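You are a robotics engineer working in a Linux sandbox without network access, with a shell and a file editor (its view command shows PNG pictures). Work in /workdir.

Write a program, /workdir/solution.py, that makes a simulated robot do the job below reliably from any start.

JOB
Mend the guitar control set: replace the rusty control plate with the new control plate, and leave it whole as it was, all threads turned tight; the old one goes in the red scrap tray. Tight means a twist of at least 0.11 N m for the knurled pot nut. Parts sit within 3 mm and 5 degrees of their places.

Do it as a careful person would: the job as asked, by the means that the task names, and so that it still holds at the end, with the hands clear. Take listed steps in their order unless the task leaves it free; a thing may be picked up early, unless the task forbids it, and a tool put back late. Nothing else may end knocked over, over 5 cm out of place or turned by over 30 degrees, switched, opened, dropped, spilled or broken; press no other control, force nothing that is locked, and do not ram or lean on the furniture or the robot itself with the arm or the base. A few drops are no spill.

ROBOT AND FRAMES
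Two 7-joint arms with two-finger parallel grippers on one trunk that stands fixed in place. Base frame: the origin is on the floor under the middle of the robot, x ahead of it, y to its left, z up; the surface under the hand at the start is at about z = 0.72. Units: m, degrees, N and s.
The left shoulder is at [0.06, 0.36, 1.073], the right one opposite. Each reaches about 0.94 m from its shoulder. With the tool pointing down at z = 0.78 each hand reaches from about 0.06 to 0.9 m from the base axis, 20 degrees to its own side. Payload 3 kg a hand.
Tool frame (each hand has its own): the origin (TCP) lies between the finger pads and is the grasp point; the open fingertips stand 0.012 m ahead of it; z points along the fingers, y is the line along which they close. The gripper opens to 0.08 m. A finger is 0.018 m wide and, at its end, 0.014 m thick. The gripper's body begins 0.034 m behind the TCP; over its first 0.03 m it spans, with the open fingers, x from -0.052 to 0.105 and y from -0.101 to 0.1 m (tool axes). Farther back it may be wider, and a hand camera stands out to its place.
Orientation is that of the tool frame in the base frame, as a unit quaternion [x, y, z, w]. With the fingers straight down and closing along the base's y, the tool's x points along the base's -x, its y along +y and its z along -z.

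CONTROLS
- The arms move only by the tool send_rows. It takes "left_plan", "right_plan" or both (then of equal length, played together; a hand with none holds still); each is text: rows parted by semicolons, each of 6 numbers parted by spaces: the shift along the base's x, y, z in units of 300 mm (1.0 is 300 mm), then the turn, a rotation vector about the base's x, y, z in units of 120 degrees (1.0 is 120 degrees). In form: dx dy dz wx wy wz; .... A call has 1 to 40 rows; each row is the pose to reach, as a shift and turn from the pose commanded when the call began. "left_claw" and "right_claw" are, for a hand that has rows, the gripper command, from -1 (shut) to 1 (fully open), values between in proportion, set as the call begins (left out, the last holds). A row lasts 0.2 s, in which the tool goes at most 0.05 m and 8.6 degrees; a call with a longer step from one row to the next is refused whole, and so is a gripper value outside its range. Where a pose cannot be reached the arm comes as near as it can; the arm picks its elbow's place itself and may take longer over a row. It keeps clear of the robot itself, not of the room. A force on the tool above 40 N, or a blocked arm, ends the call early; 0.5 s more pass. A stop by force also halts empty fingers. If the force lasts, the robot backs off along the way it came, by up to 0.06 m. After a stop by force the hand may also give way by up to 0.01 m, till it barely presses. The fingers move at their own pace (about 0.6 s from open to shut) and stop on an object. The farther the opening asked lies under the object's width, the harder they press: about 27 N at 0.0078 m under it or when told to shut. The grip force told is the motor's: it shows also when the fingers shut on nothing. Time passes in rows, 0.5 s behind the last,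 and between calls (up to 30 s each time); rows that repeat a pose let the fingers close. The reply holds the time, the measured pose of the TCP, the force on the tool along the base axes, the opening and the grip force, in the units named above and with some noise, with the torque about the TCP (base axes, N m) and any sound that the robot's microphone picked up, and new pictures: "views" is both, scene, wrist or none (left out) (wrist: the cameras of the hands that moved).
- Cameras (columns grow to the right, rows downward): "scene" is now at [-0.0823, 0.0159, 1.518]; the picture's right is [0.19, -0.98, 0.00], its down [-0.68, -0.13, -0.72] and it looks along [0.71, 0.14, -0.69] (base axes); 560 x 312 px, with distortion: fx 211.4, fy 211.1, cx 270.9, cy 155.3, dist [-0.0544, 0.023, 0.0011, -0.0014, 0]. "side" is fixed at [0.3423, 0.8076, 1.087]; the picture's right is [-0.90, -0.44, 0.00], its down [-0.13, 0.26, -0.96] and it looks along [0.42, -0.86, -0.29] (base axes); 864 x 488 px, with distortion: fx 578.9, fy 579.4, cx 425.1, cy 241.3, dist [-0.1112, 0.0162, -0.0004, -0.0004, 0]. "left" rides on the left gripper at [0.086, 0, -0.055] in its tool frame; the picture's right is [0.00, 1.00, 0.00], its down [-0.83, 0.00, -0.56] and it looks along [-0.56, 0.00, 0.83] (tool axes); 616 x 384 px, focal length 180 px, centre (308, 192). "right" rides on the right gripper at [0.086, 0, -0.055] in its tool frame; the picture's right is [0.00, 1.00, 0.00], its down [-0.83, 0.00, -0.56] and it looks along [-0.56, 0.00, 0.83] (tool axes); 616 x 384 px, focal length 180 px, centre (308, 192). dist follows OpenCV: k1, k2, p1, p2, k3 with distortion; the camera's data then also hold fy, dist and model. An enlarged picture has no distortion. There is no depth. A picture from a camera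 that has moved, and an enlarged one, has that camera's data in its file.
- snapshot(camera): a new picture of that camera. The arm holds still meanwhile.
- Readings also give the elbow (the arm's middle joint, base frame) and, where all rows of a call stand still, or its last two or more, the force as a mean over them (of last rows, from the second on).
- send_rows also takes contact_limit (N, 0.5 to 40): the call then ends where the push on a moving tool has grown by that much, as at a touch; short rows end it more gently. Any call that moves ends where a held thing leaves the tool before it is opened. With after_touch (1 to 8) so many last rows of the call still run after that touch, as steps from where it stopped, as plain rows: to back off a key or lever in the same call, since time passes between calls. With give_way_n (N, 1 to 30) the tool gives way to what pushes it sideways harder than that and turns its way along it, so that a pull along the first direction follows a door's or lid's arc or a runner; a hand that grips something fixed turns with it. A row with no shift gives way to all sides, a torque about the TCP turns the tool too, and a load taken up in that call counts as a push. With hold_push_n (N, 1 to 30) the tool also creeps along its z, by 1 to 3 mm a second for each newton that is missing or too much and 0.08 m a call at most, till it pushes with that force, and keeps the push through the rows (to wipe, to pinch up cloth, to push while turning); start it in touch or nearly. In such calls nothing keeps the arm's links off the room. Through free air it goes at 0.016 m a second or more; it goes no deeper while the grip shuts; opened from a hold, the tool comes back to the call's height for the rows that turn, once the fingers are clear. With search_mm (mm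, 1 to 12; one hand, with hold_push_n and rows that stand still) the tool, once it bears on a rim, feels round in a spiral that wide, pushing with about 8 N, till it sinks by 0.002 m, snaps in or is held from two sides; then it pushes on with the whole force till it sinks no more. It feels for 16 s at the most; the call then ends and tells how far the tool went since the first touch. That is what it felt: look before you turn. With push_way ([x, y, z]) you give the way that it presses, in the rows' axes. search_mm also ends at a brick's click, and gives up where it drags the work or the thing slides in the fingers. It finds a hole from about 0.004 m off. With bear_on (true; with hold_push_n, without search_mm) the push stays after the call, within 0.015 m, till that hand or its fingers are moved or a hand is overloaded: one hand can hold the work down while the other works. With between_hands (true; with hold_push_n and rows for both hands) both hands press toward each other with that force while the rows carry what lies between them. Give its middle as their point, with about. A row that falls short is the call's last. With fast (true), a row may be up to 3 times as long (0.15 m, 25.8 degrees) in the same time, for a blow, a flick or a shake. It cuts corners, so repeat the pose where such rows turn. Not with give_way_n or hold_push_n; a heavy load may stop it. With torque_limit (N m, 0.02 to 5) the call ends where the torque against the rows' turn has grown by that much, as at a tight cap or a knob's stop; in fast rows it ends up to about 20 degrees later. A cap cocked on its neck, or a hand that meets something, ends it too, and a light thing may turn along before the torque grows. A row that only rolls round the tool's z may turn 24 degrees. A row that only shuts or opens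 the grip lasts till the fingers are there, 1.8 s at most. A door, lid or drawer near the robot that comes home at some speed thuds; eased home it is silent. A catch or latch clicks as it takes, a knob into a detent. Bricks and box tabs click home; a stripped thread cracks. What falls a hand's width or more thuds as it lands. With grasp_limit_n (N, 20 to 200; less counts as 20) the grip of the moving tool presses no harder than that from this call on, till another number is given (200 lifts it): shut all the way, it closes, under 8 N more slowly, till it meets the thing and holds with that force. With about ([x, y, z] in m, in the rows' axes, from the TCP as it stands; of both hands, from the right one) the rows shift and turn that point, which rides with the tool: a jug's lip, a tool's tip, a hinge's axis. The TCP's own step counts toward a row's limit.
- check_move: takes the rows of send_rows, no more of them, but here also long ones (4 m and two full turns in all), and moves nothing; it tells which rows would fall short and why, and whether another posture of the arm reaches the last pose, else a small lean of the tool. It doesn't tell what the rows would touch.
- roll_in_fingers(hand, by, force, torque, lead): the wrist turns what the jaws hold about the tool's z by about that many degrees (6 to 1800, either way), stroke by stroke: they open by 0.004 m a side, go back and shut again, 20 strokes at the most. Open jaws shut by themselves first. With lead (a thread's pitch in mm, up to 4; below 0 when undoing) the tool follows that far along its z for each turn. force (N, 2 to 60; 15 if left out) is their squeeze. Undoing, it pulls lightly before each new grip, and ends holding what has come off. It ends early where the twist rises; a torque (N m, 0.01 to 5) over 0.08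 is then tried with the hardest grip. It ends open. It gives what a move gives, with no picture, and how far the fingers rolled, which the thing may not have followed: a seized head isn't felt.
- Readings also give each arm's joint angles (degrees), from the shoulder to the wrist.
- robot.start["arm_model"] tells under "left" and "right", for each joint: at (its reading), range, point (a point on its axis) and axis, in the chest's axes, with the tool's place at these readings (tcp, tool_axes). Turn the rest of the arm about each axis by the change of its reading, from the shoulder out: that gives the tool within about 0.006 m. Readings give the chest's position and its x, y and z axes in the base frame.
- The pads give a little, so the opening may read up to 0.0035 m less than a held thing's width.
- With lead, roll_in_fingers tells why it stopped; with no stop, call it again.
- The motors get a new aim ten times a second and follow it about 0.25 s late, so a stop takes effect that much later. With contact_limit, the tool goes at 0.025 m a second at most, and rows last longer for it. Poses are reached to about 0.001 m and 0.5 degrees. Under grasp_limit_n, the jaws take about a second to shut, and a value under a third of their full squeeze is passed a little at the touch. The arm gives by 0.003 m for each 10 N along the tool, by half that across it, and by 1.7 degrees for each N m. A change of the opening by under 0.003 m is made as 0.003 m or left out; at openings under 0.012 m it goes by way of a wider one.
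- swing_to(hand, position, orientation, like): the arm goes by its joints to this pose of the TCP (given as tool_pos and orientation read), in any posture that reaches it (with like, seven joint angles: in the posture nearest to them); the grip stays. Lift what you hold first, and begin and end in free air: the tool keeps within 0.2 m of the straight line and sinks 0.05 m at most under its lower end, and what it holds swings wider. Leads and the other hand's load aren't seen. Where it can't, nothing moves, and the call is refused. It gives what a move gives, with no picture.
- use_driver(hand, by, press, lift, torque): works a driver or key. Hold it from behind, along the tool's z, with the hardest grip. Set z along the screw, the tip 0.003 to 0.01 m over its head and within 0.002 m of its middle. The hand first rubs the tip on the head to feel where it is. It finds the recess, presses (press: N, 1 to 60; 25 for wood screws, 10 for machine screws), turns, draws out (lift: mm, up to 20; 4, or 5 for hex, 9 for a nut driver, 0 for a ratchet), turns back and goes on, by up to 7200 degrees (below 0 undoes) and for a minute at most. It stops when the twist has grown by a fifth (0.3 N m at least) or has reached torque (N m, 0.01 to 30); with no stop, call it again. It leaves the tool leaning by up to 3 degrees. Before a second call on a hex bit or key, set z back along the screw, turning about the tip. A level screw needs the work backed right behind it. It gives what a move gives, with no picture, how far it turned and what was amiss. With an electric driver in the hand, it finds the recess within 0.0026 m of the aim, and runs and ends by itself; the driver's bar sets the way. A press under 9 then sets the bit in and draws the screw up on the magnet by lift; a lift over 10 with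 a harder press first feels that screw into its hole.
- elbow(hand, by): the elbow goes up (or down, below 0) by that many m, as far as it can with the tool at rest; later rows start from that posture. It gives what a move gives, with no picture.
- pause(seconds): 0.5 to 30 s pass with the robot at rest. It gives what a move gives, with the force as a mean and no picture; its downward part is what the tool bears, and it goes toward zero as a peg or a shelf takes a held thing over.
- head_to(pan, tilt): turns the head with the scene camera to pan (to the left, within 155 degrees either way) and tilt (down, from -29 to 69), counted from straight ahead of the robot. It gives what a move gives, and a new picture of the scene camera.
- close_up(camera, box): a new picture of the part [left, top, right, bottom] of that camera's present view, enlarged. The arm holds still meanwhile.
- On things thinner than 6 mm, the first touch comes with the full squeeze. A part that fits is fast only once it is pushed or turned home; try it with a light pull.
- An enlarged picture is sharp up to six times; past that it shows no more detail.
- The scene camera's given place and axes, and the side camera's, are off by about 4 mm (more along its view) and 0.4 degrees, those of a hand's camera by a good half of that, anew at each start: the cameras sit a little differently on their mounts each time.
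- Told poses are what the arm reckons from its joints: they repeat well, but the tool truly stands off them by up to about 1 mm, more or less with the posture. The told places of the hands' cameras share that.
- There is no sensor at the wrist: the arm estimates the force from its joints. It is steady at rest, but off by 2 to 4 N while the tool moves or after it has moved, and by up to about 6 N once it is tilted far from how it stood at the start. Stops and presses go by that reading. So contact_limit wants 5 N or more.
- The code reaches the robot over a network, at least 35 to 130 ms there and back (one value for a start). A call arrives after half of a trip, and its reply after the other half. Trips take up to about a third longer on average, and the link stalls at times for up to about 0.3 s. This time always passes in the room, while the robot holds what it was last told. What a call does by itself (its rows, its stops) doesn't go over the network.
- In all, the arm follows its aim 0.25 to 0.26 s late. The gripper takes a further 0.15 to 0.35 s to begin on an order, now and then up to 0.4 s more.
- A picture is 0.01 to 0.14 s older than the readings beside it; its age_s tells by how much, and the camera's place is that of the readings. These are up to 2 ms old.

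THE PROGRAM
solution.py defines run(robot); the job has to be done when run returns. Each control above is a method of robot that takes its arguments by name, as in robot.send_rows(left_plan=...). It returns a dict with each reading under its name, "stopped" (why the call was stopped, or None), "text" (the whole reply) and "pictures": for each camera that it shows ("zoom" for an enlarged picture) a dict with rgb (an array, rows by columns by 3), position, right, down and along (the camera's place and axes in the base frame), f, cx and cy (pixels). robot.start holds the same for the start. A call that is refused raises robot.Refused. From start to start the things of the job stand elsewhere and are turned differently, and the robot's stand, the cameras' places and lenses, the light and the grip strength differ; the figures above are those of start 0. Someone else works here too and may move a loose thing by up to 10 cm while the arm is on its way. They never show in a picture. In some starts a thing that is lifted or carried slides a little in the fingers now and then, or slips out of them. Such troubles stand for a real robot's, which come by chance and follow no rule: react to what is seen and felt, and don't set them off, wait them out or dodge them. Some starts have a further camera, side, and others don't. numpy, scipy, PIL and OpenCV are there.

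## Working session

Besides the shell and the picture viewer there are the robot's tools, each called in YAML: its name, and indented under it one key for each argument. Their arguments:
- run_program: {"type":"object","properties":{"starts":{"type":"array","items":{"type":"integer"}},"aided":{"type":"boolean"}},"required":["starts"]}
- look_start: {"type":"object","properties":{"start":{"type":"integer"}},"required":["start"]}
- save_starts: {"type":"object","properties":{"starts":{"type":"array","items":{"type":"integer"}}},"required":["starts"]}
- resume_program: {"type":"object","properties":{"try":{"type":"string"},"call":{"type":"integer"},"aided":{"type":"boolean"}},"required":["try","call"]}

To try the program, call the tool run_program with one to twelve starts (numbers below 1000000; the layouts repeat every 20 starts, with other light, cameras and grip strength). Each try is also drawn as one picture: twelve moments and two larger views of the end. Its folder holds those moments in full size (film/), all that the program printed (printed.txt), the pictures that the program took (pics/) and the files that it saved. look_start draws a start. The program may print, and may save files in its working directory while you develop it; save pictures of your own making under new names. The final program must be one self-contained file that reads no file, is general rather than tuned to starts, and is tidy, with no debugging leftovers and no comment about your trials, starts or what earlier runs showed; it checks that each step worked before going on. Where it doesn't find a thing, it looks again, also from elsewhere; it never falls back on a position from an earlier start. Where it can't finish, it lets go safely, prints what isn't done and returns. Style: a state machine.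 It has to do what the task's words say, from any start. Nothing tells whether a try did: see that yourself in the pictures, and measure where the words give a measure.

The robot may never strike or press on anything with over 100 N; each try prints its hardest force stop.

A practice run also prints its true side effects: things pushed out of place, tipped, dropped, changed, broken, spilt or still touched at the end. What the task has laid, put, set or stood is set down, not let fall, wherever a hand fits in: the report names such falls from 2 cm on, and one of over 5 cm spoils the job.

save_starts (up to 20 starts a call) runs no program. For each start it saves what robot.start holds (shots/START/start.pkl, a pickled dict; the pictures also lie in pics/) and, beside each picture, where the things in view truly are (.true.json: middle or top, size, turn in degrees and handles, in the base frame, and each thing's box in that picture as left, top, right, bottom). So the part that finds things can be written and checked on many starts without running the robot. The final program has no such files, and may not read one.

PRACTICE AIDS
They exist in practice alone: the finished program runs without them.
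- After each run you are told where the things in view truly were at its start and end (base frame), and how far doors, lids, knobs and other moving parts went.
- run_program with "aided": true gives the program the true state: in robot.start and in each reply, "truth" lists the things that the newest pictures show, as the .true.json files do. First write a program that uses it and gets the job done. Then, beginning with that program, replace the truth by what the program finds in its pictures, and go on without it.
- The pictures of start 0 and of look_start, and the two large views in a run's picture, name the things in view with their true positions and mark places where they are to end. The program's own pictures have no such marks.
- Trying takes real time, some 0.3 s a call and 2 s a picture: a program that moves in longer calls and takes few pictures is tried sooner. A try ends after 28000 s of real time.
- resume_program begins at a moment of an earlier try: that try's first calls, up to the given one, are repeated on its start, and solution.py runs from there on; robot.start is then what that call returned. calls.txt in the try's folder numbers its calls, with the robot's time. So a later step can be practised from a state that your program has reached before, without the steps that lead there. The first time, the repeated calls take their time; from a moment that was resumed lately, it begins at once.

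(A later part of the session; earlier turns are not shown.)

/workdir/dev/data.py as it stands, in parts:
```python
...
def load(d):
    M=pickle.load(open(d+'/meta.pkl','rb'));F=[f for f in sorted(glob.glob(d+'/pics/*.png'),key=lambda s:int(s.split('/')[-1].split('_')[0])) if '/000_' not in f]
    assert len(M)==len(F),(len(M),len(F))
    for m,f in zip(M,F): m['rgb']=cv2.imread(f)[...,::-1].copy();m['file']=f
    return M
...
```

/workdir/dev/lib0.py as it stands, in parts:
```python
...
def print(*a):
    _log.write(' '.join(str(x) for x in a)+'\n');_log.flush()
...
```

```bash
cd /workdir; ls; ls dev runs; cat dev/lib0.py; cat dev/vis0.py
```

```text
dev
pics
runs
shots
solution.py
start0
dev:
data.py
e1.py
e2.py
e3.py
e4.py
e5.py
e6.py
g1.pkl
g1.py
g2.py
lib0.py
mont.py
vis0.py

runs:
002_start0
003_start2
004_start2
005_start2
006_start2
007_start2
008_start2
009_start2
010_start2
011_start2
012_start2
013_start13
013_start17
013_start5
import numpy as np, time
from scipy.spatial.transform import Rotation as Rot
np.set_printoptions(precision=4,suppress=True,linewidth=160)
def down(yaw,lean=0):
    return Rot.from_euler('z',yaw,degrees=True)*Rot.from_quat([0,1,0,0])*Rot.from_euler('y',lean,degrees=True)
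class Arm:
    def __init__(s,robot,h):
        s.r=robot;s.h=h;s.take(robot.start);s.cp=s.p.copy();s.cR=s.R
    def take(s,r,tag=None):
        s.last=r
        s.p=np.array(r[s.h+'_tool_pos']);s.R=Rot.from_quat(r[s.h+'_orientation'])
        s.w=r[s.h+'_width']
        if tag is not None:
            known=('t','left_','right_','chest','head')
            extra=[l for l in r['text'].split('\n') if not l.startswith(('t:','left_','right_','chest','head','right j','left j'))]
            e=(s.R*down(0).inv()).as_rotvec(degrees=True)
            print(f"[{tag}] t={r['t']} p={s.p} rv={np.round(e,1)} F={r[s.h+'_force']} M={r[s.h+'_moment']} w={s.w} g={r[s.h+'_grip_force']} stop={bool(r['stopped'])}",[e[:150] for e in extra if not e.startswith('stopped in')])
        return r
    def rows(s,rows,tag='',claw=None,**k):
        txt='; '.join(' '.join(f'{v:.6f}' for v in list(np.array(d)/0.3)+list(np.array(w)/120)) for d,w in rows)
        k[s.h+'_plan']=txt
        if claw is not None:k[s.h+'_claw']=float(np.clip(claw/0.04-1,-1,1))
        r=s.take(s.r.send_rows(**k),tag)
        d,w=np.array(rows[-1][0],float),np.array(rows[-1][1],float)
        if r['stopped'] or 'hold_push_n' in k:
            if np.linalg.norm(w)>5:
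                a=w/np.linalg.norm(w);s.cR=Rot.from_rotvec(a*((s.R*s.cR.inv()).as_rotvec()@a))*s.cR
            if 'hold_push_n' in k: s.cp=s.p.copy()
            elif np.linalg.norm(d)>0:
                u=d/np.linalg.norm(d);s.cp=s.cp+u*((s.p-s.cp)@u)
        else: s.cp=s.cp+d;s.cR=Rot.from_rotvec(w,degrees=True)*s.cR
        return r
    def go(s,p,R=None,step=0.04,tag='go',hold=0,**k):
        R=s.cR if R is None else R
        d=np.array(p)-s.cp;w=(R*s.cR.inv()).as_rotvec(degrees=True)
        n=int(max(1,np.ceil(np.linalg.norm(d)/step),np.ceil(np.linalg.norm(w)/8)))
        return s.rows([(d*i/n,w*i/n) for i in range(1,n+1)]+[(d,w)]*hold,tag,**k)
    def by(s,d,**k): return s.go(s.cp+np.array(d),**k)
    def grip(s,w,n=4,**k): return s.rows([((0,0,0),(0,0,0))]*n,'grip',claw=w,**k)
    def zoom(s,P,z=4):
        Rm=s.R.as_matrix();c=s.p+Rm@[0.086,0,-0.055]
        v=Rm.T@(np.array(P)-c)
        a=v@[-0.5625,0,0.8268];u=308+179.6*v[1]/a;w=192+179.6*(v@[-0.8268,0,-0.5625])/a
        hw,hh=308/z,192/z
        u=np.clip(u,hw,616-hw);w=np.clip(w,hh,384-hh)
        return s.r.close_up(camera=s.h,box=[int(u-hw),int(w-hh),int(u+hw),int(w+hh)])
def truth(r,name):
    return [np.array(t['centre']) for t in r.get('truth',[]) if t['name']==name]
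def show(r):
    for t in r.get('truth',[]):
        if any(k in t['name'] for k in('knob','nut','plate','holder')): print('    ',t['name'],t['centre'],t.get('yaw'),t.get('tilt'))
def side(robot,P,z=6):
    c=robot.start['pictures'].get('side')
    v=np.array(P)-c['position'];a=v@c['along']
    u=c['cx']+c['f']*(v@c['right'])/a;w=c['cy']+c['f']*(v@c['down'])/a
    hw,hh=432/z,244/z
    return robot.close_up(camera='side',box=[int(u-hw),int(w-hh),int(u+hw),int(w+hh)])
_log=open('log.txt','w')
def print(*a):
    _log.write(' '.join(str(x) for x in a)+'\n');_log.flush()
def roll(A,deg,step=22,tag=None,dz=0,**k):
    n=int(np.ceil(abs(deg)/step))
    return A.rows([((0,0,dz*i/n),(0,0,deg*i/n)) for i in range(1,n+1)]+[((0,0,dz),(0,0,deg))]*k.pop('hold',0),tag,**k)
def tr(robot,keys=('nut','holder')):
    r=robot.close_up(camera='side',box=[0,0,864,488])
    return ' | '.join(f"{t['name'][-6:]} {t['centre']} {t['yaw']} {t['tilt']}" for t in r['truth'] if any(k in t['name'] for k in keys))
import pickle
META=[]
def rec(A,tag,P=None,z=1):
    r=A.zoom(P,z) if z>1 else A.r.snapshot(camera=A.h)
    c=list(r['pictures'].values())[0]
    META.append(dict(tag=tag,hand=A.h,p=A.p.copy(),q=A.R.as_quat(),w=A.w,joints=A.last[A.h+'_joint angles'],truth=r.get('truth'),**{k:v for k,v in c.items() if k!='rgb'}))
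    pickle.dump(META,open('meta.pkl','wb'))
import numpy as np, cv2
from scipy.spatial.transform import Rotation as Rot

class View:
    def __init__(self, pic, eye, axes):
        self.rgb = np.ascontiguousarray(pic['rgb'][..., :3])
        self.f, self.c = pic['f'], np.array([pic['cx'], pic['cy']]) - 0.5
        self.eye, self.axes = np.array(eye, float), np.array(axes, float)
        self.smooth = cv2.GaussianBlur(self.rgb.astype(np.float32), (0, 0), 0.8)
    def project(self, points):
        q = (points - self.eye) @ self.axes.T
        return self.f * q[..., :2] / np.maximum(q[..., 2:], 1e-3) + self.c
    def sample(self, uv):
        uv = uv.astype(np.float32)
        return cv2.remap(self.smooth, uv[..., 0], uv[..., 1], cv2.INTER_LINEAR, borderMode=cv2.BORDER_REPLICATE)
    def inside(self, uv, m=3):
        h, w = self.rgb.shape[:2]
        return (uv[..., 0] > m) & (uv[..., 0] < w-1-m) & (uv[..., 1] > m) & (uv[..., 1] < h-1-m)

def trace(view, parts, spacing=4.0):
    """parts: (kind, vertices); returns index pairs, weights along them, and normals"""
    cover = np.zeros(view.rgb.shape[:2], np.uint8); out = []; base = 0
    for kind, V in parts:
        uv = view.project(V)
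        if kind in ('solid', 'cover'):
            order = cv2.convexHull(uv.astype(np.float32), returnPoints=False)[:, 0]; chain = np.r_[order, order[0]]
        elif kind == 'loop': chain = np.r_[np.arange(len(V)), 0]
        else: chain = np.arange(len(V))
        if kind != 'cover':
            seg = np.diff(uv[chain], axis=0); L = np.linalg.norm(seg, axis=1) + 1e-9; S = np.r_[0, np.cumsum(L)]
            s = np.arange(min(spacing, S[-1])/2, min(S[-1], 8000), spacing); k = np.clip(np.searchsorted(S, s) - 1, 0, len(L)-1)
            t = (s - S[k]) / L[k]; at = uv[chain[k]] + seg[k] * t[:, None]
            ok = view.inside(at); px = at[ok].round().astype(int); ok[ok] = cover[px[:, 1], px[:, 0]] == 0
            n = np.c_[seg[k, 1], -seg[k, 0]] / L[k, None]
            out.append(np.c_[chain[k] + base, chain[k+1] + base, t, n, np.full(len(t),len(out))][ok])
        if kind in ('solid', 'cover'):
            poly = np.clip(uv[order], -5000, 5000).round().astype(np.int32)
            cv2.fillConvexPoly(cover, poly, 1); cv2.polylines(cover, [poly], True, 1, 4)
        base += len(V)
    return np.vstack(out)
def spots(view, parts, T):
    V = np.vstack([v for _, v in parts]); uv = view.project(V)
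    return uv[T[:, 0].astype(int)] * (1 - T[:, 2:3]) + uv[T[:, 1].astype(int)] * T[:, 2:3]
def edges(view, at, n, reach):
    d = np.arange(-reach - 1.5, reach + 1.6, 0.5)
    P = view.sample(at[:, None] + n[:, None] * d[None, :, None])
    G = P[:, 4:] - P[:, :-4]; d = d[2:-2]
    raw = np.linalg.norm(G, axis=2)
    rel = raw / (np.linalg.norm(P[:, 2:-2], axis=2) + 60)
    peak = (raw[:, 1:-1] >= raw[:, :-2]) & (raw[:, 1:-1] > raw[:, 2:])
    sc = np.minimum(rel[:, 1:-1], 0.25) ** .7 * peak * np.exp(-0.5 * (d[1:-1] / (0.7 * reach)) ** 2)
    k = sc.argmax(1) + 1; i = np.arange(len(k))
    a, b, c = raw[i, k-1], raw[i, k], raw[i, k+1]
    off = d[k] + 0.25 * (a - c) / np.minimum(a - 2*b + c, -1e-6)
    return off, np.clip(rel[i, k] / 0.12, 0, 1) * (sc[i, k-1] > 0)
def refine(views, model, x, sig, reaches=(10, 6, 4, 3, 2, 2), setcam=None):
    x = np.array(x, float); x0 = x.copy(); sig = np.array(sig, float); free = np.flatnonzero(sig)
    for reach in reaches:
        def parts(x):
            if setcam: setcam(x)
            return [model(x, v) for v in views]
        Ps = parts(x); Ts = [trace(v, p) for v, p in zip(views, Ps)]
        ats = [spots(v, p, T) for v, p, T in zip(views, Ps, Ts)]
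        E = [edges(v, a, T[:, 3:5], reach) for v, a, T in zip(views, ats, Ts)]
        off = np.concatenate([e[0] for e in E]); w = np.concatenate([e[1] for e in E])
        J = []
        for i in free:
            y = x.copy(); y[i] += sig[i]*1e-3; Q = parts(y)
            J.append(np.concatenate([((spots(v, p, T) - a) * T[:, 3:5]).sum(1) for v, p, T, a in zip(views, Q, Ts, ats)]) / 1e-3)
        J = np.array(J).T; step = np.zeros(len(free)); pri = (x - x0)[free] / sig[free]
        for c in (reach/2, reach/3, reach/4, reach/4):
            r = off - J @ step; W = w / (1 + (r / max(c, 0.6)) ** 2) ** 2 / 4
            step = np.linalg.solve(J.T @ (J * W[:, None]) + np.eye(len(free)), J.T @ (W * off) - pri)
        x[free] += step * sig[free]
    if setcam: setcam(x)
    return x, float(np.mean(w * (abs(r) < 1.2)))
def draw(view, parts, s=1):
    im = cv2.resize(view.rgb, None, fx=s, fy=s, interpolation=cv2.INTER_CUBIC).copy()
    for u in spots(view, parts, trace(view, parts)):
        cv2.circle(im, tuple(int(round(((a+.5)*s-.5)*8)) for a in u), 5, (0, 255, 0), -1, cv2.LINE_AA, 3)
    return im
def ring(r, z, u=0.0, n=32, a0=0, a1=360):
    a = np.radians(np.linspace(a0, a1, n, endpoint=(a1-a0 < 360)))
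    return np.c_[u + r*np.cos(a), r*np.sin(a), np.full(n, z)]
def box(l, w, z0, z1, b=0):
    return np.array([[sx*(l/2-i), sy*(w/2-j), z] for sx in (-1, 1) for sy in (-1, 1) for z, I in ((z0, ((b, 0), (0, b))), (z1-b, ((b, 0), (0, b))), (z1, ((b, b),))) for i, j in I])
def put(parts, x):
    R = Rot.from_euler('z', x[3]).as_matrix()
    return [(k, V @ R.T + x[:3]) for k, V in parts]
MOUNT = np.array([0.086, 0, -0.055]); LOOK = np.array([[0, 1, 0], [-0.8268, 0, -0.5625], [-0.5625, 0, 0.8268]])
```

```bash
cd /workdir; cat dev/g1.py; cat dev/g2.py; cat dev/data.py; cat dev/mont.py; cat dev/e6.py
```

```text
from vis0 import *;from data import *
import sys
np.set_printoptions(precision=2,suppress=True,linewidth=170)
G0=np.array([19,62,13,-68, 190,80,9,1.5, 9.8,7,13,3, -62,-38,2.5])
def knob(u,z,r,r2,h1,r3):
    a=np.radians([0,25,50,70,90])
    return np.vstack([ring(r,z,u),ring(r,z+h1,u)]+[ring(r3+(r-r3)*np.cos(t),z+h1+(20-h1)*np.sin(t),u) for t in a])
def plate(g,z): return np.vstack([ring(g[0],z+d,g[1],48) for d in(0,2)]+[ring(g[2],z+d,g[3],48) for d in(0,2)])
def model(x,v):
    g=x[10:]
    P=[('solid',knob(4,51,*g[8:12])),('solid',knob(58,51,*g[8:12])),('loop',np.array([[g[12],-g[14],43],[g[13],-g[14],43],[g[13],g[14],43],[g[12],g[14],43]])),('solid',plate(g,41)),('cover',box(170,32,9,30)),('solid',box(g[4],g[5],0,g[6],g[7]))]
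    return put([(k,V/1000) for k,V in P],x[:4])
ims=[];res={}
for s in (5,13,17):
  M=load(f'../runs/013_start{s}')
  for h in('right','left'):
    S=[m for m in M if m['hand']==h and m['tag']=='set'];V=[View(m,[0,0,0],np.eye(3)) for m in S]
    def setcam(x):
        for m,v in zip(S,V):
            R=Rot.from_quat(m['q']).as_matrix();v.eye=m['p']+R@(MOUNT+x[4:7]);v.axes=LOOK@Rot.from_rotvec(x[7:10]).as_matrix().T@R.T
    c=[t['centre'] for t in S[0]['truth'] if 'rusty' in t['name']][0]
    x=np.r_[c[0],c[1],0.729,-np.pi/2,np.zeros(6),G0]
    x,q=refine(V,model,x,[.002,.002,.001,.01]+[.003]*3+[.005]*3+[0]*15,(14,12,10,8,6),setcam)
    x,q=refine(V,model,x,[.002,.002,.002,.01]+[.003]*3+[.005]*3+[.1,.1,2,2,.1,.1,2,1,1,0,2,2,2,2,1],(6,5,4,3,2,2,2),setcam)
    print(s,h,round(q,2),(x[:3]-[c[0],c[1],.729])*1000,np.degrees(x[3]).round(2),x[4:7]*1000,np.degrees(x[7:10]),'\n   ',x[10:])
    res[s,h]=x
    if s==5 and h=='right': ims=[draw(v,model(x,v)) for v in V[1:5]]
sheet(ims,2);pickle.dump(res,open('g1.pkl','wb'))
from vis0 import *;from data import *
np.set_printoptions(precision=2,suppress=True,linewidth=170)
res=pickle.load(open('g1.pkl','rb'))
def fing(w,g):
    a,b1,z2,b3,z0,b5,a4=g;P=[]
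    for s in(-1,1):
        o=w*500
        for L in ([[a,o+b1,-4.5],[a,o+b1,9]],[[a,o+2.5,z2],[a,o+12,z2]],[[7.5,o+b3,z0],[-6.5,o+b3,z0]],[[-a4,o+2,z0],[-a4,o+7,z0]],[[a,o+b5,-4],[a,o+b5,8]]):
            P.append(('line',np.array(L)*[1,s,1]/1000))
    return P
G=np.array([8.7,8.9,10.2,7.7,-5.5,13.5,8.7]);sets=[];V=[]
for s in (5,13,17):
  M=load(f'../runs/013_start{s}')
  for h in('right','left'):
    S=[m for m in M if m['hand']==h and m['tag']=='fing'];x=res[s,h]
    vs=[View(m,MOUNT+x[4:7],LOOK@Rot.from_rotvec(x[7:10]).as_matrix().T) for m in S]
    for v,m in zip(vs,S):v.w=m['w'];v.k=len(sets);v.e0=v.eye.copy()
    sets.append(vs);V+=vs;print([m['w'] for m in S],end=' ')
def setcam(x):
    for v in V:v.eye=v.e0+x[7+3*v.k:10+3*v.k]/1000
x=np.r_[G,np.zeros(18)]
x,q=refine(V,lambda x,v:fing(v.w,x[:7]),x,[0,1,1,1,1,1,0]+[.3]*18,(10,8,6,4,4,3,3,3,2,2,2,2),setcam)
print(q,x[:7]);print(x[7:].reshape(-1,3))
sheet([draw(v,fing(v.w,x[:7])) for v in sets[1][::2]+sets[3][:1]],3)
g=x[:7]

exec(open('g1.py').read().split('ims=[]')[0])
GG=np.array([19,62,13,-68,190,80,10.2,1.1,9.7,7,12,2.4,-62.2,-34,2.5])
for vs,key in zip(sets,res):
    def setcam(x):
        for v in vs:v.eye=MOUNT+x[:3];v.axes=LOOK@Rot.from_rotvec(x[3:]).as_matrix().T
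    x=np.r_[res[key][4:7]*.7,0,0,0]
    x,q=refine(vs,lambda x,v:fing(v.w,g),x,[.003]*3+[.003]*3,(10,8,6,4,3,3,2,2),setcam)
    print(key,round(q,2),x[:3]*1000,np.degrees(x[3:]))
    o=''
    for m in load(f'../runs/013_start{key[0]}'):
        if m['hand']!=key[1] or m['tag']!='set':continue
        R=Rot.from_quat(m['q']).as_matrix();v=View(m,m['p']+R@vs[0].eye,vs[0].axes@R.T)
        c=[t['centre'] for t in m['truth'] if 'rusty' in t['name']][0]
        y,q=refine([v],model,np.r_[c[0],c[1],0.729,-np.pi/2,np.zeros(6),GG],[.002,.002,.002,.01]+[0]*21)
        o+=str(np.round(np.r_[(y[:3]-[c[0],c[1],.729])*1000,np.degrees(y[3])+90],1))
    print('   ',o)
import pickle,glob,cv2,numpy as np
def load(d):
    M=pickle.load(open(d+'/meta.pkl','rb'));F=[f for f in sorted(glob.glob(d+'/pics/*.png'),key=lambda s:int(s.split('/')[-1].split('_')[0])) if '/000_' not in f]
    assert len(M)==len(F),(len(M),len(F))
    for m,f in zip(M,F): m['rgb']=cv2.imread(f)[...,::-1].copy();m['file']=f
    return M
def sheet(ims,n,out='/tmp/m.png'):
    h=max(i.shape[0] for i in ims);w=max(i.shape[1] for i in ims)
    S=np.zeros((h*((len(ims)+n-1)//n),w*n,3),np.uint8)
    for k,i in enumerate(ims): S[k//n*h:k//n*h+i.shape[0],k%n*w:k%n*w+i.shape[1]]=i
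    cv2.imwrite(out,S[...,::-1])
import sys,glob,os
from PIL import Image,ImageDraw
def mont(files,out,n=3,w=520):
    h=int(w*384/616)
    im=Image.new('RGB',(w*n,h*((len(files)+n-1)//n)))
    for i,f in enumerate(files):
        a=Image.open(f).convert('RGB');a.thumbnail((w,h),Image.LANCZOS)
        ImageDraw.Draw(a).text((3,3),os.path.basename(f),fill=(255,255,0))
        im.paste(a,((i%n)*w,(i//n)*h))
    im.save(out)
if __name__=='__main__':
    n=int(sys.argv[1]);w=int(sys.argv[2])
    mont(sys.argv[3:],'/tmp/m.png',n,w)
def run(robot):
    K=sorted(truth(robot.start,'knurled control knob'),key=lambda p:p[1])
    H=np.array([K[0][0],K[0][1]+0.058,0.76])
    N=truth(robot.start,'new control plate')[0]
    L=Arm(robot,'left');R=Arm(robot,'right')
    L.go([0.45,0.45,1.0],tag=None);R.go([0.45,-0.45,1.0],tag=None)
    for A in (R,L):
        A.go([H[0]-0.2,H[1],0.86],down(0),hold=1)
        for w in (0.08,0.04,0):
            A.grip(w,n=3);rec(A,'fing',A.p-[0,0,0.002],3 if w>0.05 else 5)
        A.grip(0.08,n=1)
        for y,d in ((0,[0,0,0.1]),(0,[0,0,0.065]),(-70,[0,0,0.08]),(0,[-0.05,0,0.13]),(90,[0,0,0.08]),(170,[0,0,0.1]),(90,[0,0.03,0.12])):
            A.go(H+d,down(y),hold=1);print(A.last[A.h+'_joint angles']);rec(A,'set',H,2)
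        if A is R:
            T=truth(robot.start,'red scrap tray')[0]
            A.go(T+[0,0,0.16],down(0),hold=1);rec(A,'tray')
            A.go(T+[0,0,0.16],down(90),hold=1);rec(A,'tray',T,2)
        else:
            for y,d in ((90,[0,0,0.07]),(0,[0,0,0.08]),(-70,[0,0,0.08])):
                A.go(N+d,down(y),hold=1);rec(A,'new',N,2)
        A.by([0,0,0.1])
        A.go([0.45,0.45 if A is L else -0.45,1.0],down(0),tag=None)
```

```bash
cd /workdir; python3 dev/mont.py 2 760 start0/pics/000_scene.png start0/pics/000_right.png start0/pics/000_left.png start0/pics/000_side.png; ls shots/0 shots/0/pics; python3 -c "
import json;print(json.dumps(json.load(open('shots/0/pics/000_scene.true.json')))[:3500])"; nproc; free -g
```

```text
shots/0:
pics
start.pkl

shots/0/pics:
000_left.json
000_left.png
000_left.true.json
000_right.json
000_right.png
000_right.true.json
000_scene.json
000_scene.png
000_scene.true.json
000_side.json
000_side.png
000_side.true.json
{"time_s": 0.0, "things": [{"name": "new control plate", "centre": [0.695, 0.315, 0.739], "size": [0.162, 0.038, 0.002], "yaw": -90.0, "tilt": 0, "foot_top_z": [0.738, 0.74], "box": [229, 150, 257, 158]}, {"name": "knurled pot nut", "centre": [0.735, 0.116, 0.775], "size": [0.016, 0.016, 0.006], "yaw": -90.0, "tilt": 0, "foot_top_z": [0.772, 0.778]}, {"name": "knurled control knob", "centre": [0.735, 0.116, 0.79], "size": [0.02, 0.02, 0.02], "yaw": -90.0, "tilt": 0, "foot_top_z": [0.78, 0.8]}, {"name": "knurled pot nut", "centre": [0.735, 0.062, 0.775], "size": [0.016, 0.016, 0.006], "yaw": -90.0, "tilt": 0, "foot_top_z": [0.772, 0.778]}, {"name": "knurled control knob", "centre": [0.735, 0.062, 0.79], "size": [0.02, 0.02, 0.02], "yaw": -90.0, "tilt": 0, "foot_top_z": [0.78, 0.8]}, {"name": "rusty control plate",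 "centre": [0.735, 0.12, 0.771], "size": [0.162, 0.038, 0.002], "yaw": -90.0, "tilt": 0, "foot_top_z": [0.77, 0.772], "box": [265, 146, 295, 153]}, {"name": "scrap tray", "top": [0.745, -0.08, 0.733], "size": [0.092, 0.192], "yaw": -90.0}, {"name": "red scrap tray", "centre": [0.745, -0.08, 0.74], "size": [0.1, 0.2, 0.022], "yaw": -90.0, "tilt": 0, "foot_top_z": [0.729, 0.751], "box": [306, 143, 327, 173]}]}
2
               total        used        free      shared  buff/cache   available
Mem:               3           0           3           0           0           3
Swap:              0           0           0
```

View /tmp/m.png

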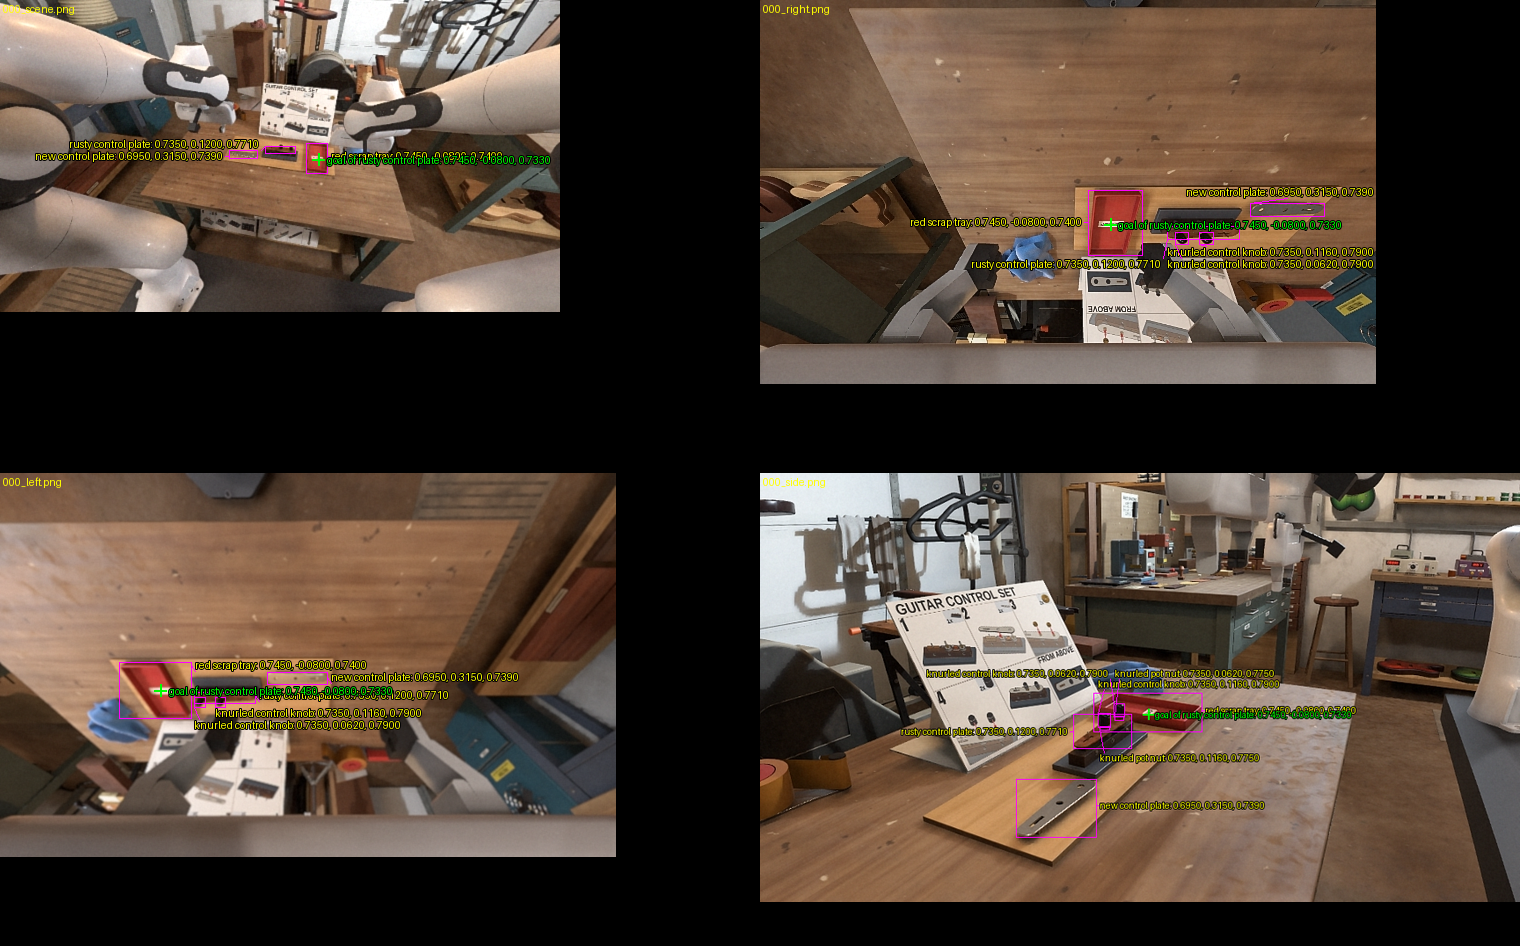

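```bash
cd /workdir; ls runs/013_start5/pics | grep png | tr '\n' ' '; ls runs/010_start2/pics | grep png | tr '\n' ' '; echo; ls runs/012_start2/pics | grep png | tr '\n' ' '; python3 dev/mont.py 4 440 $(ls runs/013_start13/pics/*.png | grep -v 000_ | sed -n '1,25p')
```

```text
000_left.png 000_right.png 000_scene.png 000_side.png 006_zoom.png 008_zoom.png 010_zoom.png 014_zoom.png 016_zoom.png 019_zoom.png 021_zoom.png 024_zoom.png 026_zoom.png 029_zoom.png 031_right.png 034_zoom.png 040_zoom.png 042_zoom.png 044_zoom.png 048_zoom.png 050_zoom.png 053_zoom.png 055_zoom.png 058_zoom.png 060_zoom.png 063_zoom.png 065_zoom.png 068_zoom.png 070_zoom.png 038_zoom.png 039_zoom.png 048_zoom.png 049_zoom.png 058_zoom.png 059_zoom.png 068_zoom.png 069_zoom.png 078_zoom.png 079_zoom.png 088_zoom.png 089_zoom.png 098_zoom.png 099_zoom.png 102_zoom.png 104_zoom.png 105_zoom.png 
107_zoom.png 162_zoom.png 165_zoom.png 167_zoom.png 170_zoom.png 173_zoom.png 174_zoom.png 176_zoom.png 177_zoom.png 178_right.png 185_zoom.png 187_zoom.png 189_zoom.png 
```

View /tmp/m.png

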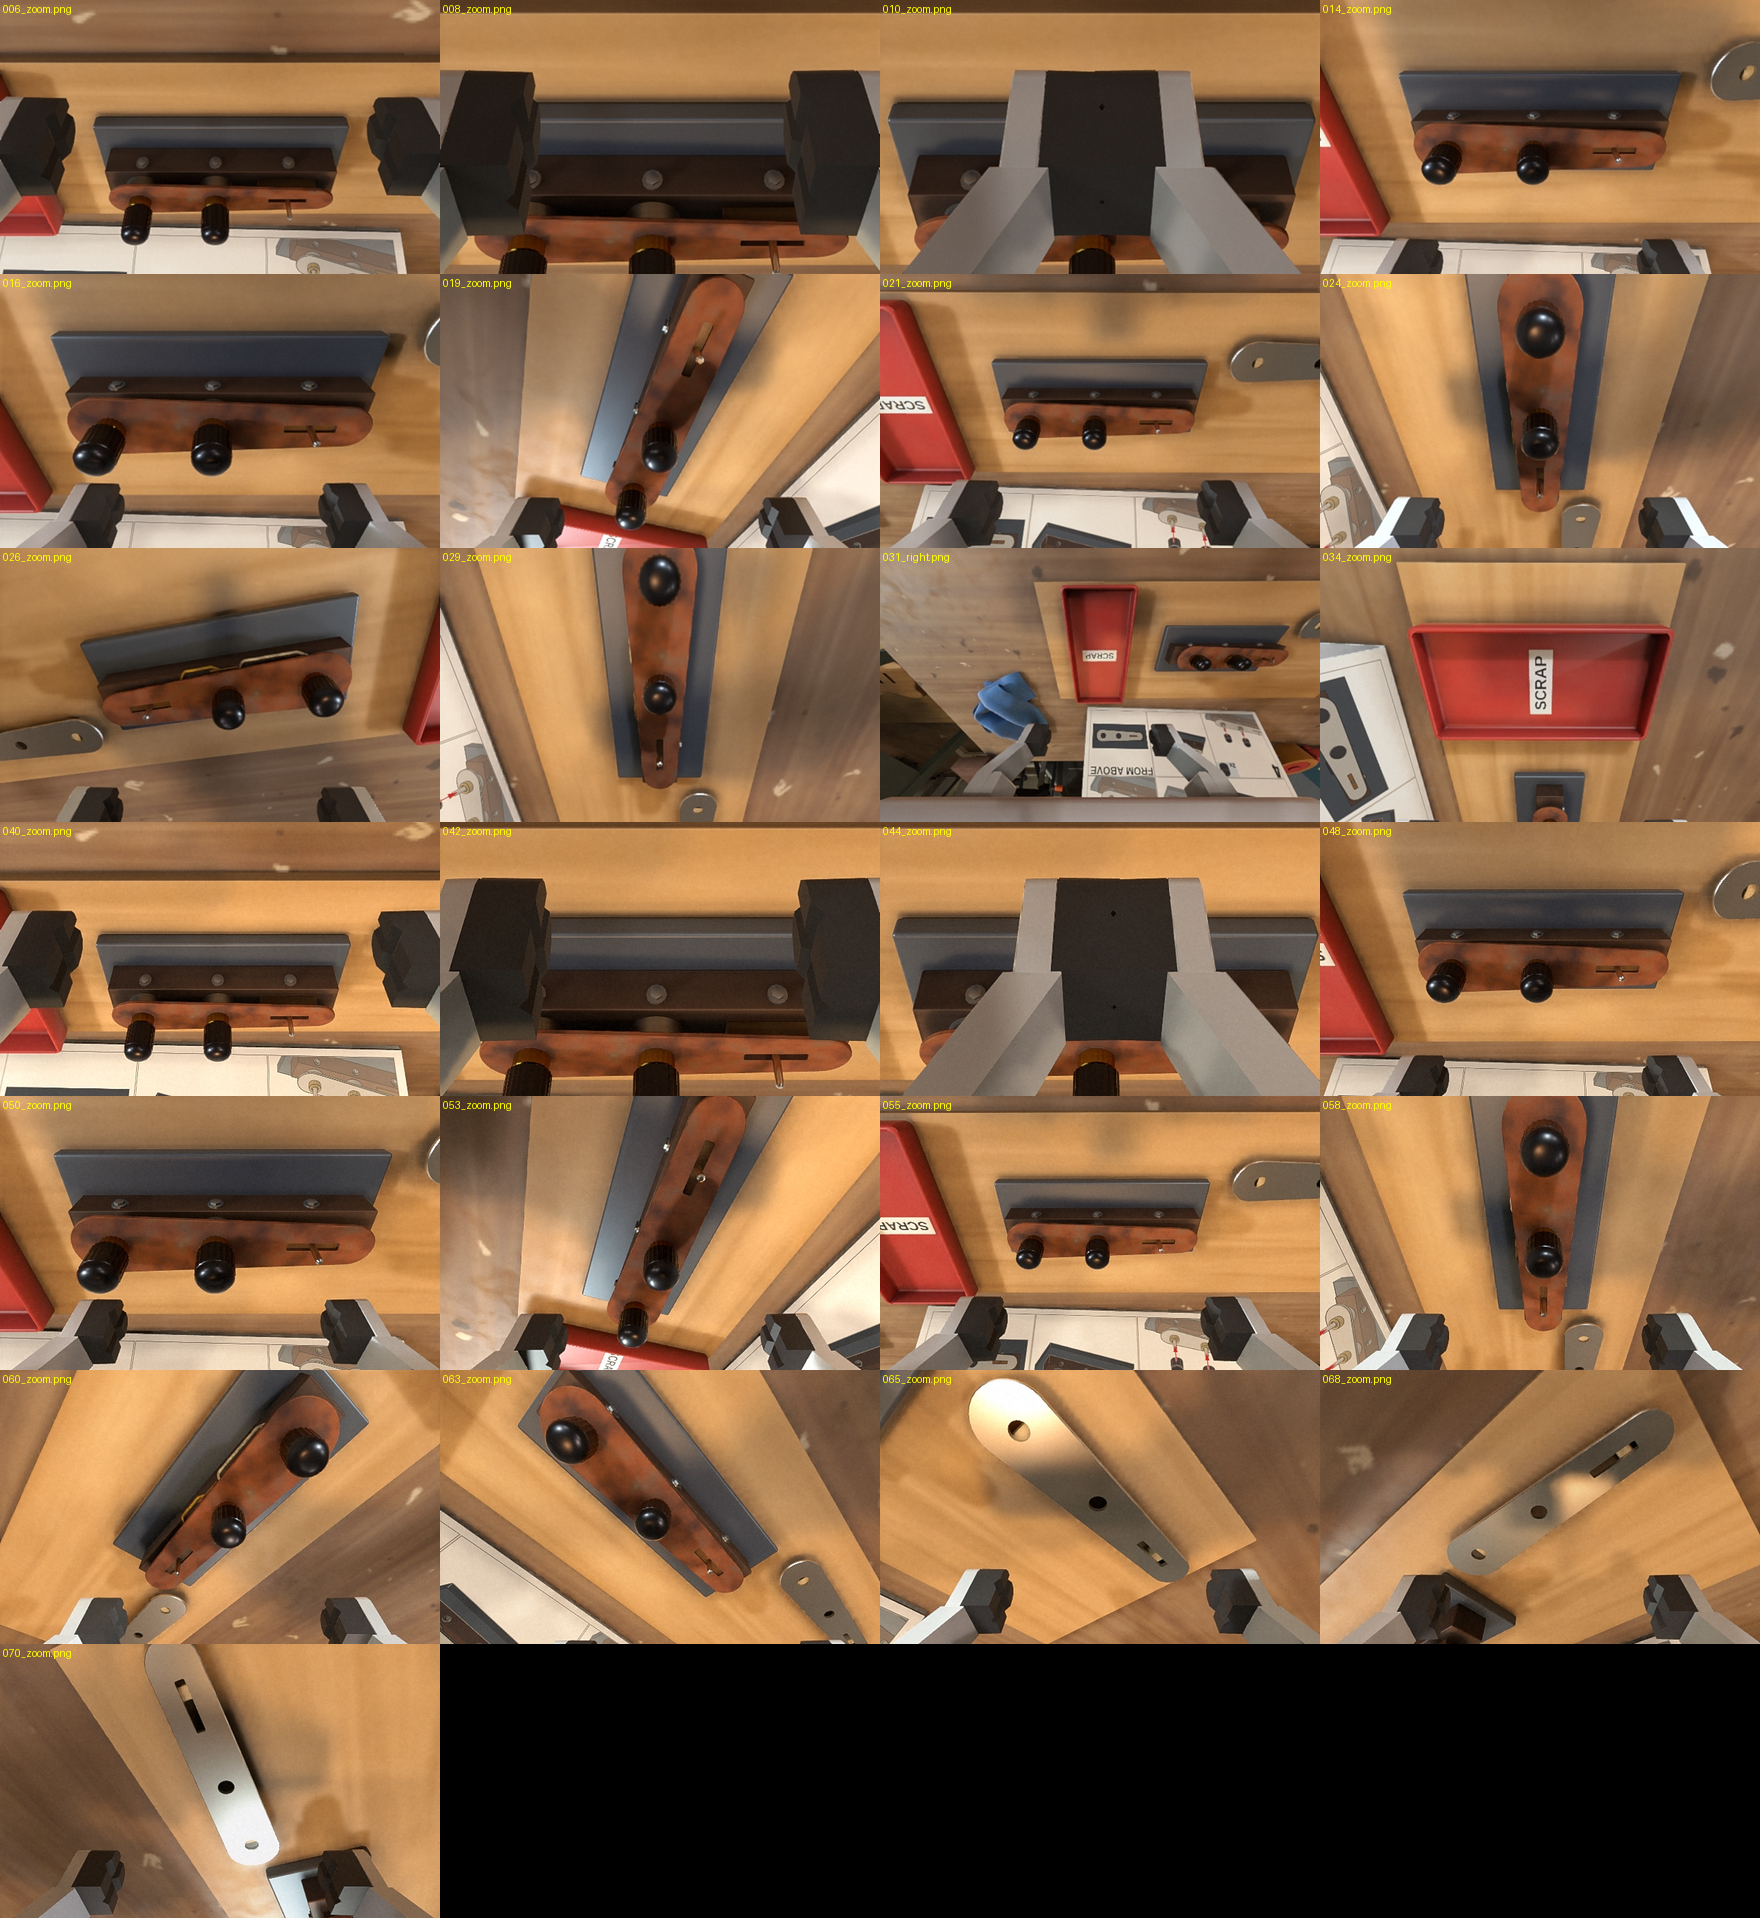

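```bash
cd /workdir; python3 dev/mont.py 4 440 $(ls runs/012_start2/pics/*.png | grep -v 000_ ) $(ls runs/010_start2/pics/*.png | grep -v 000_ | sed -n '1,2p;13,17p'); cat runs/012_start2/pics/165_zoom.json; cat dev/e5.py
```

```text
{"position": [0.672, -0.0364, 0.9044], "right": [-0.0053, -1.0, -0.0063], "down": [-0.8289, 0.0009, 0.5594], "along": [-0.5594, 0.0082, -0.8289], "f": 359.3, "cx": 310.0, "cy": 202.0, "age_s": 0.077}def yaw(A): return ((A.cR*down(0).inv()).as_rotvec(degrees=True)[2]+120)%360-120
def park(A,q):
    A.go([q[0],q[1],A.cp[2]],tag=None)
    A.go([q[0],q[1],0.748],step=0.02,tag=None)
    A.go([q[0],q[1],0.735],step=0.001,contact_limit=5,tag='set')
    A.grip(0.03)
    A.by([0,0,0.09],tag=None)
def run(robot):
    A=Arm(robot,'right')
    A.go(A.cp,down(0))
    park(A,[0.517,-0.12])
    k=np.array([0.5852,-0.0344,0.7855])
    A.go(k+[0,0,0.03],down(-100),claw=0.024)
    A.go(k,hold=1,step=0.01)
    for j in range(11):
        A.grip(0,n=1)
        roll(A,350,dz=0.0008 if j<8 else 0,step=23.5)
        if j>=5:
            z=A.p[2];A.by([0,0,0.002],step=0.002,hold=1,tag='pull');up=A.p[2]-z
            if up>0.0012:break
            A.by([0,0,-0.002],tag=None)
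        A.rows([((0,0,0),(0,0,0))],None,claw=0.024)
        roll(A,-350,step=23.5)
    A.by([0,0,0.035],step=0.004)
    roll(A,-250)
    park(A,[0.517,-0.04])
    P=np.array([0.585,-0.034,0.77])
    A.go(P+[0,0,0.08],down(0),claw=0.08)
    A.zoom(P,2)
    roll(A,180)
    A.zoom(P,2)
    A.go(P+[0.04,0,0.05])
    A.zoom(P,2)
    roll(A,-90)
    A.go(P+[0,0,0.05],claw=0.05)
    A.zoom(P,3)
    A.go(P+[0,0,0.0075],step=0.005,contact_limit=6)
    A.grip(0)
    A.zoom(P,3)
    print(tr(robot,('plate','holder')))
    A.by([0,0,0.04],step=0.004)
    print(tr(robot,('plate','holder')))
    A.zoom(A.p-[0,0,0.006],3)
    robot.snapshot(camera='right')
    T=np.array([0.595,-0.23,0.82])
    A.go(T,down(0))
    A.go([T[0],T[1],0.755])
    A.go([T[0],T[1],0.738],step=0.001,contact_limit=5)
    A.grip(0.044)
    A.by([0,0,0.1])
    print(tr(robot,('plate','holder')))
    A.go(P+[0,0,0.08],down(0),claw=0.08)
    A.zoom(P,2)
    roll(A,180)
    A.zoom(P,2)
    roll(A,-180)
```

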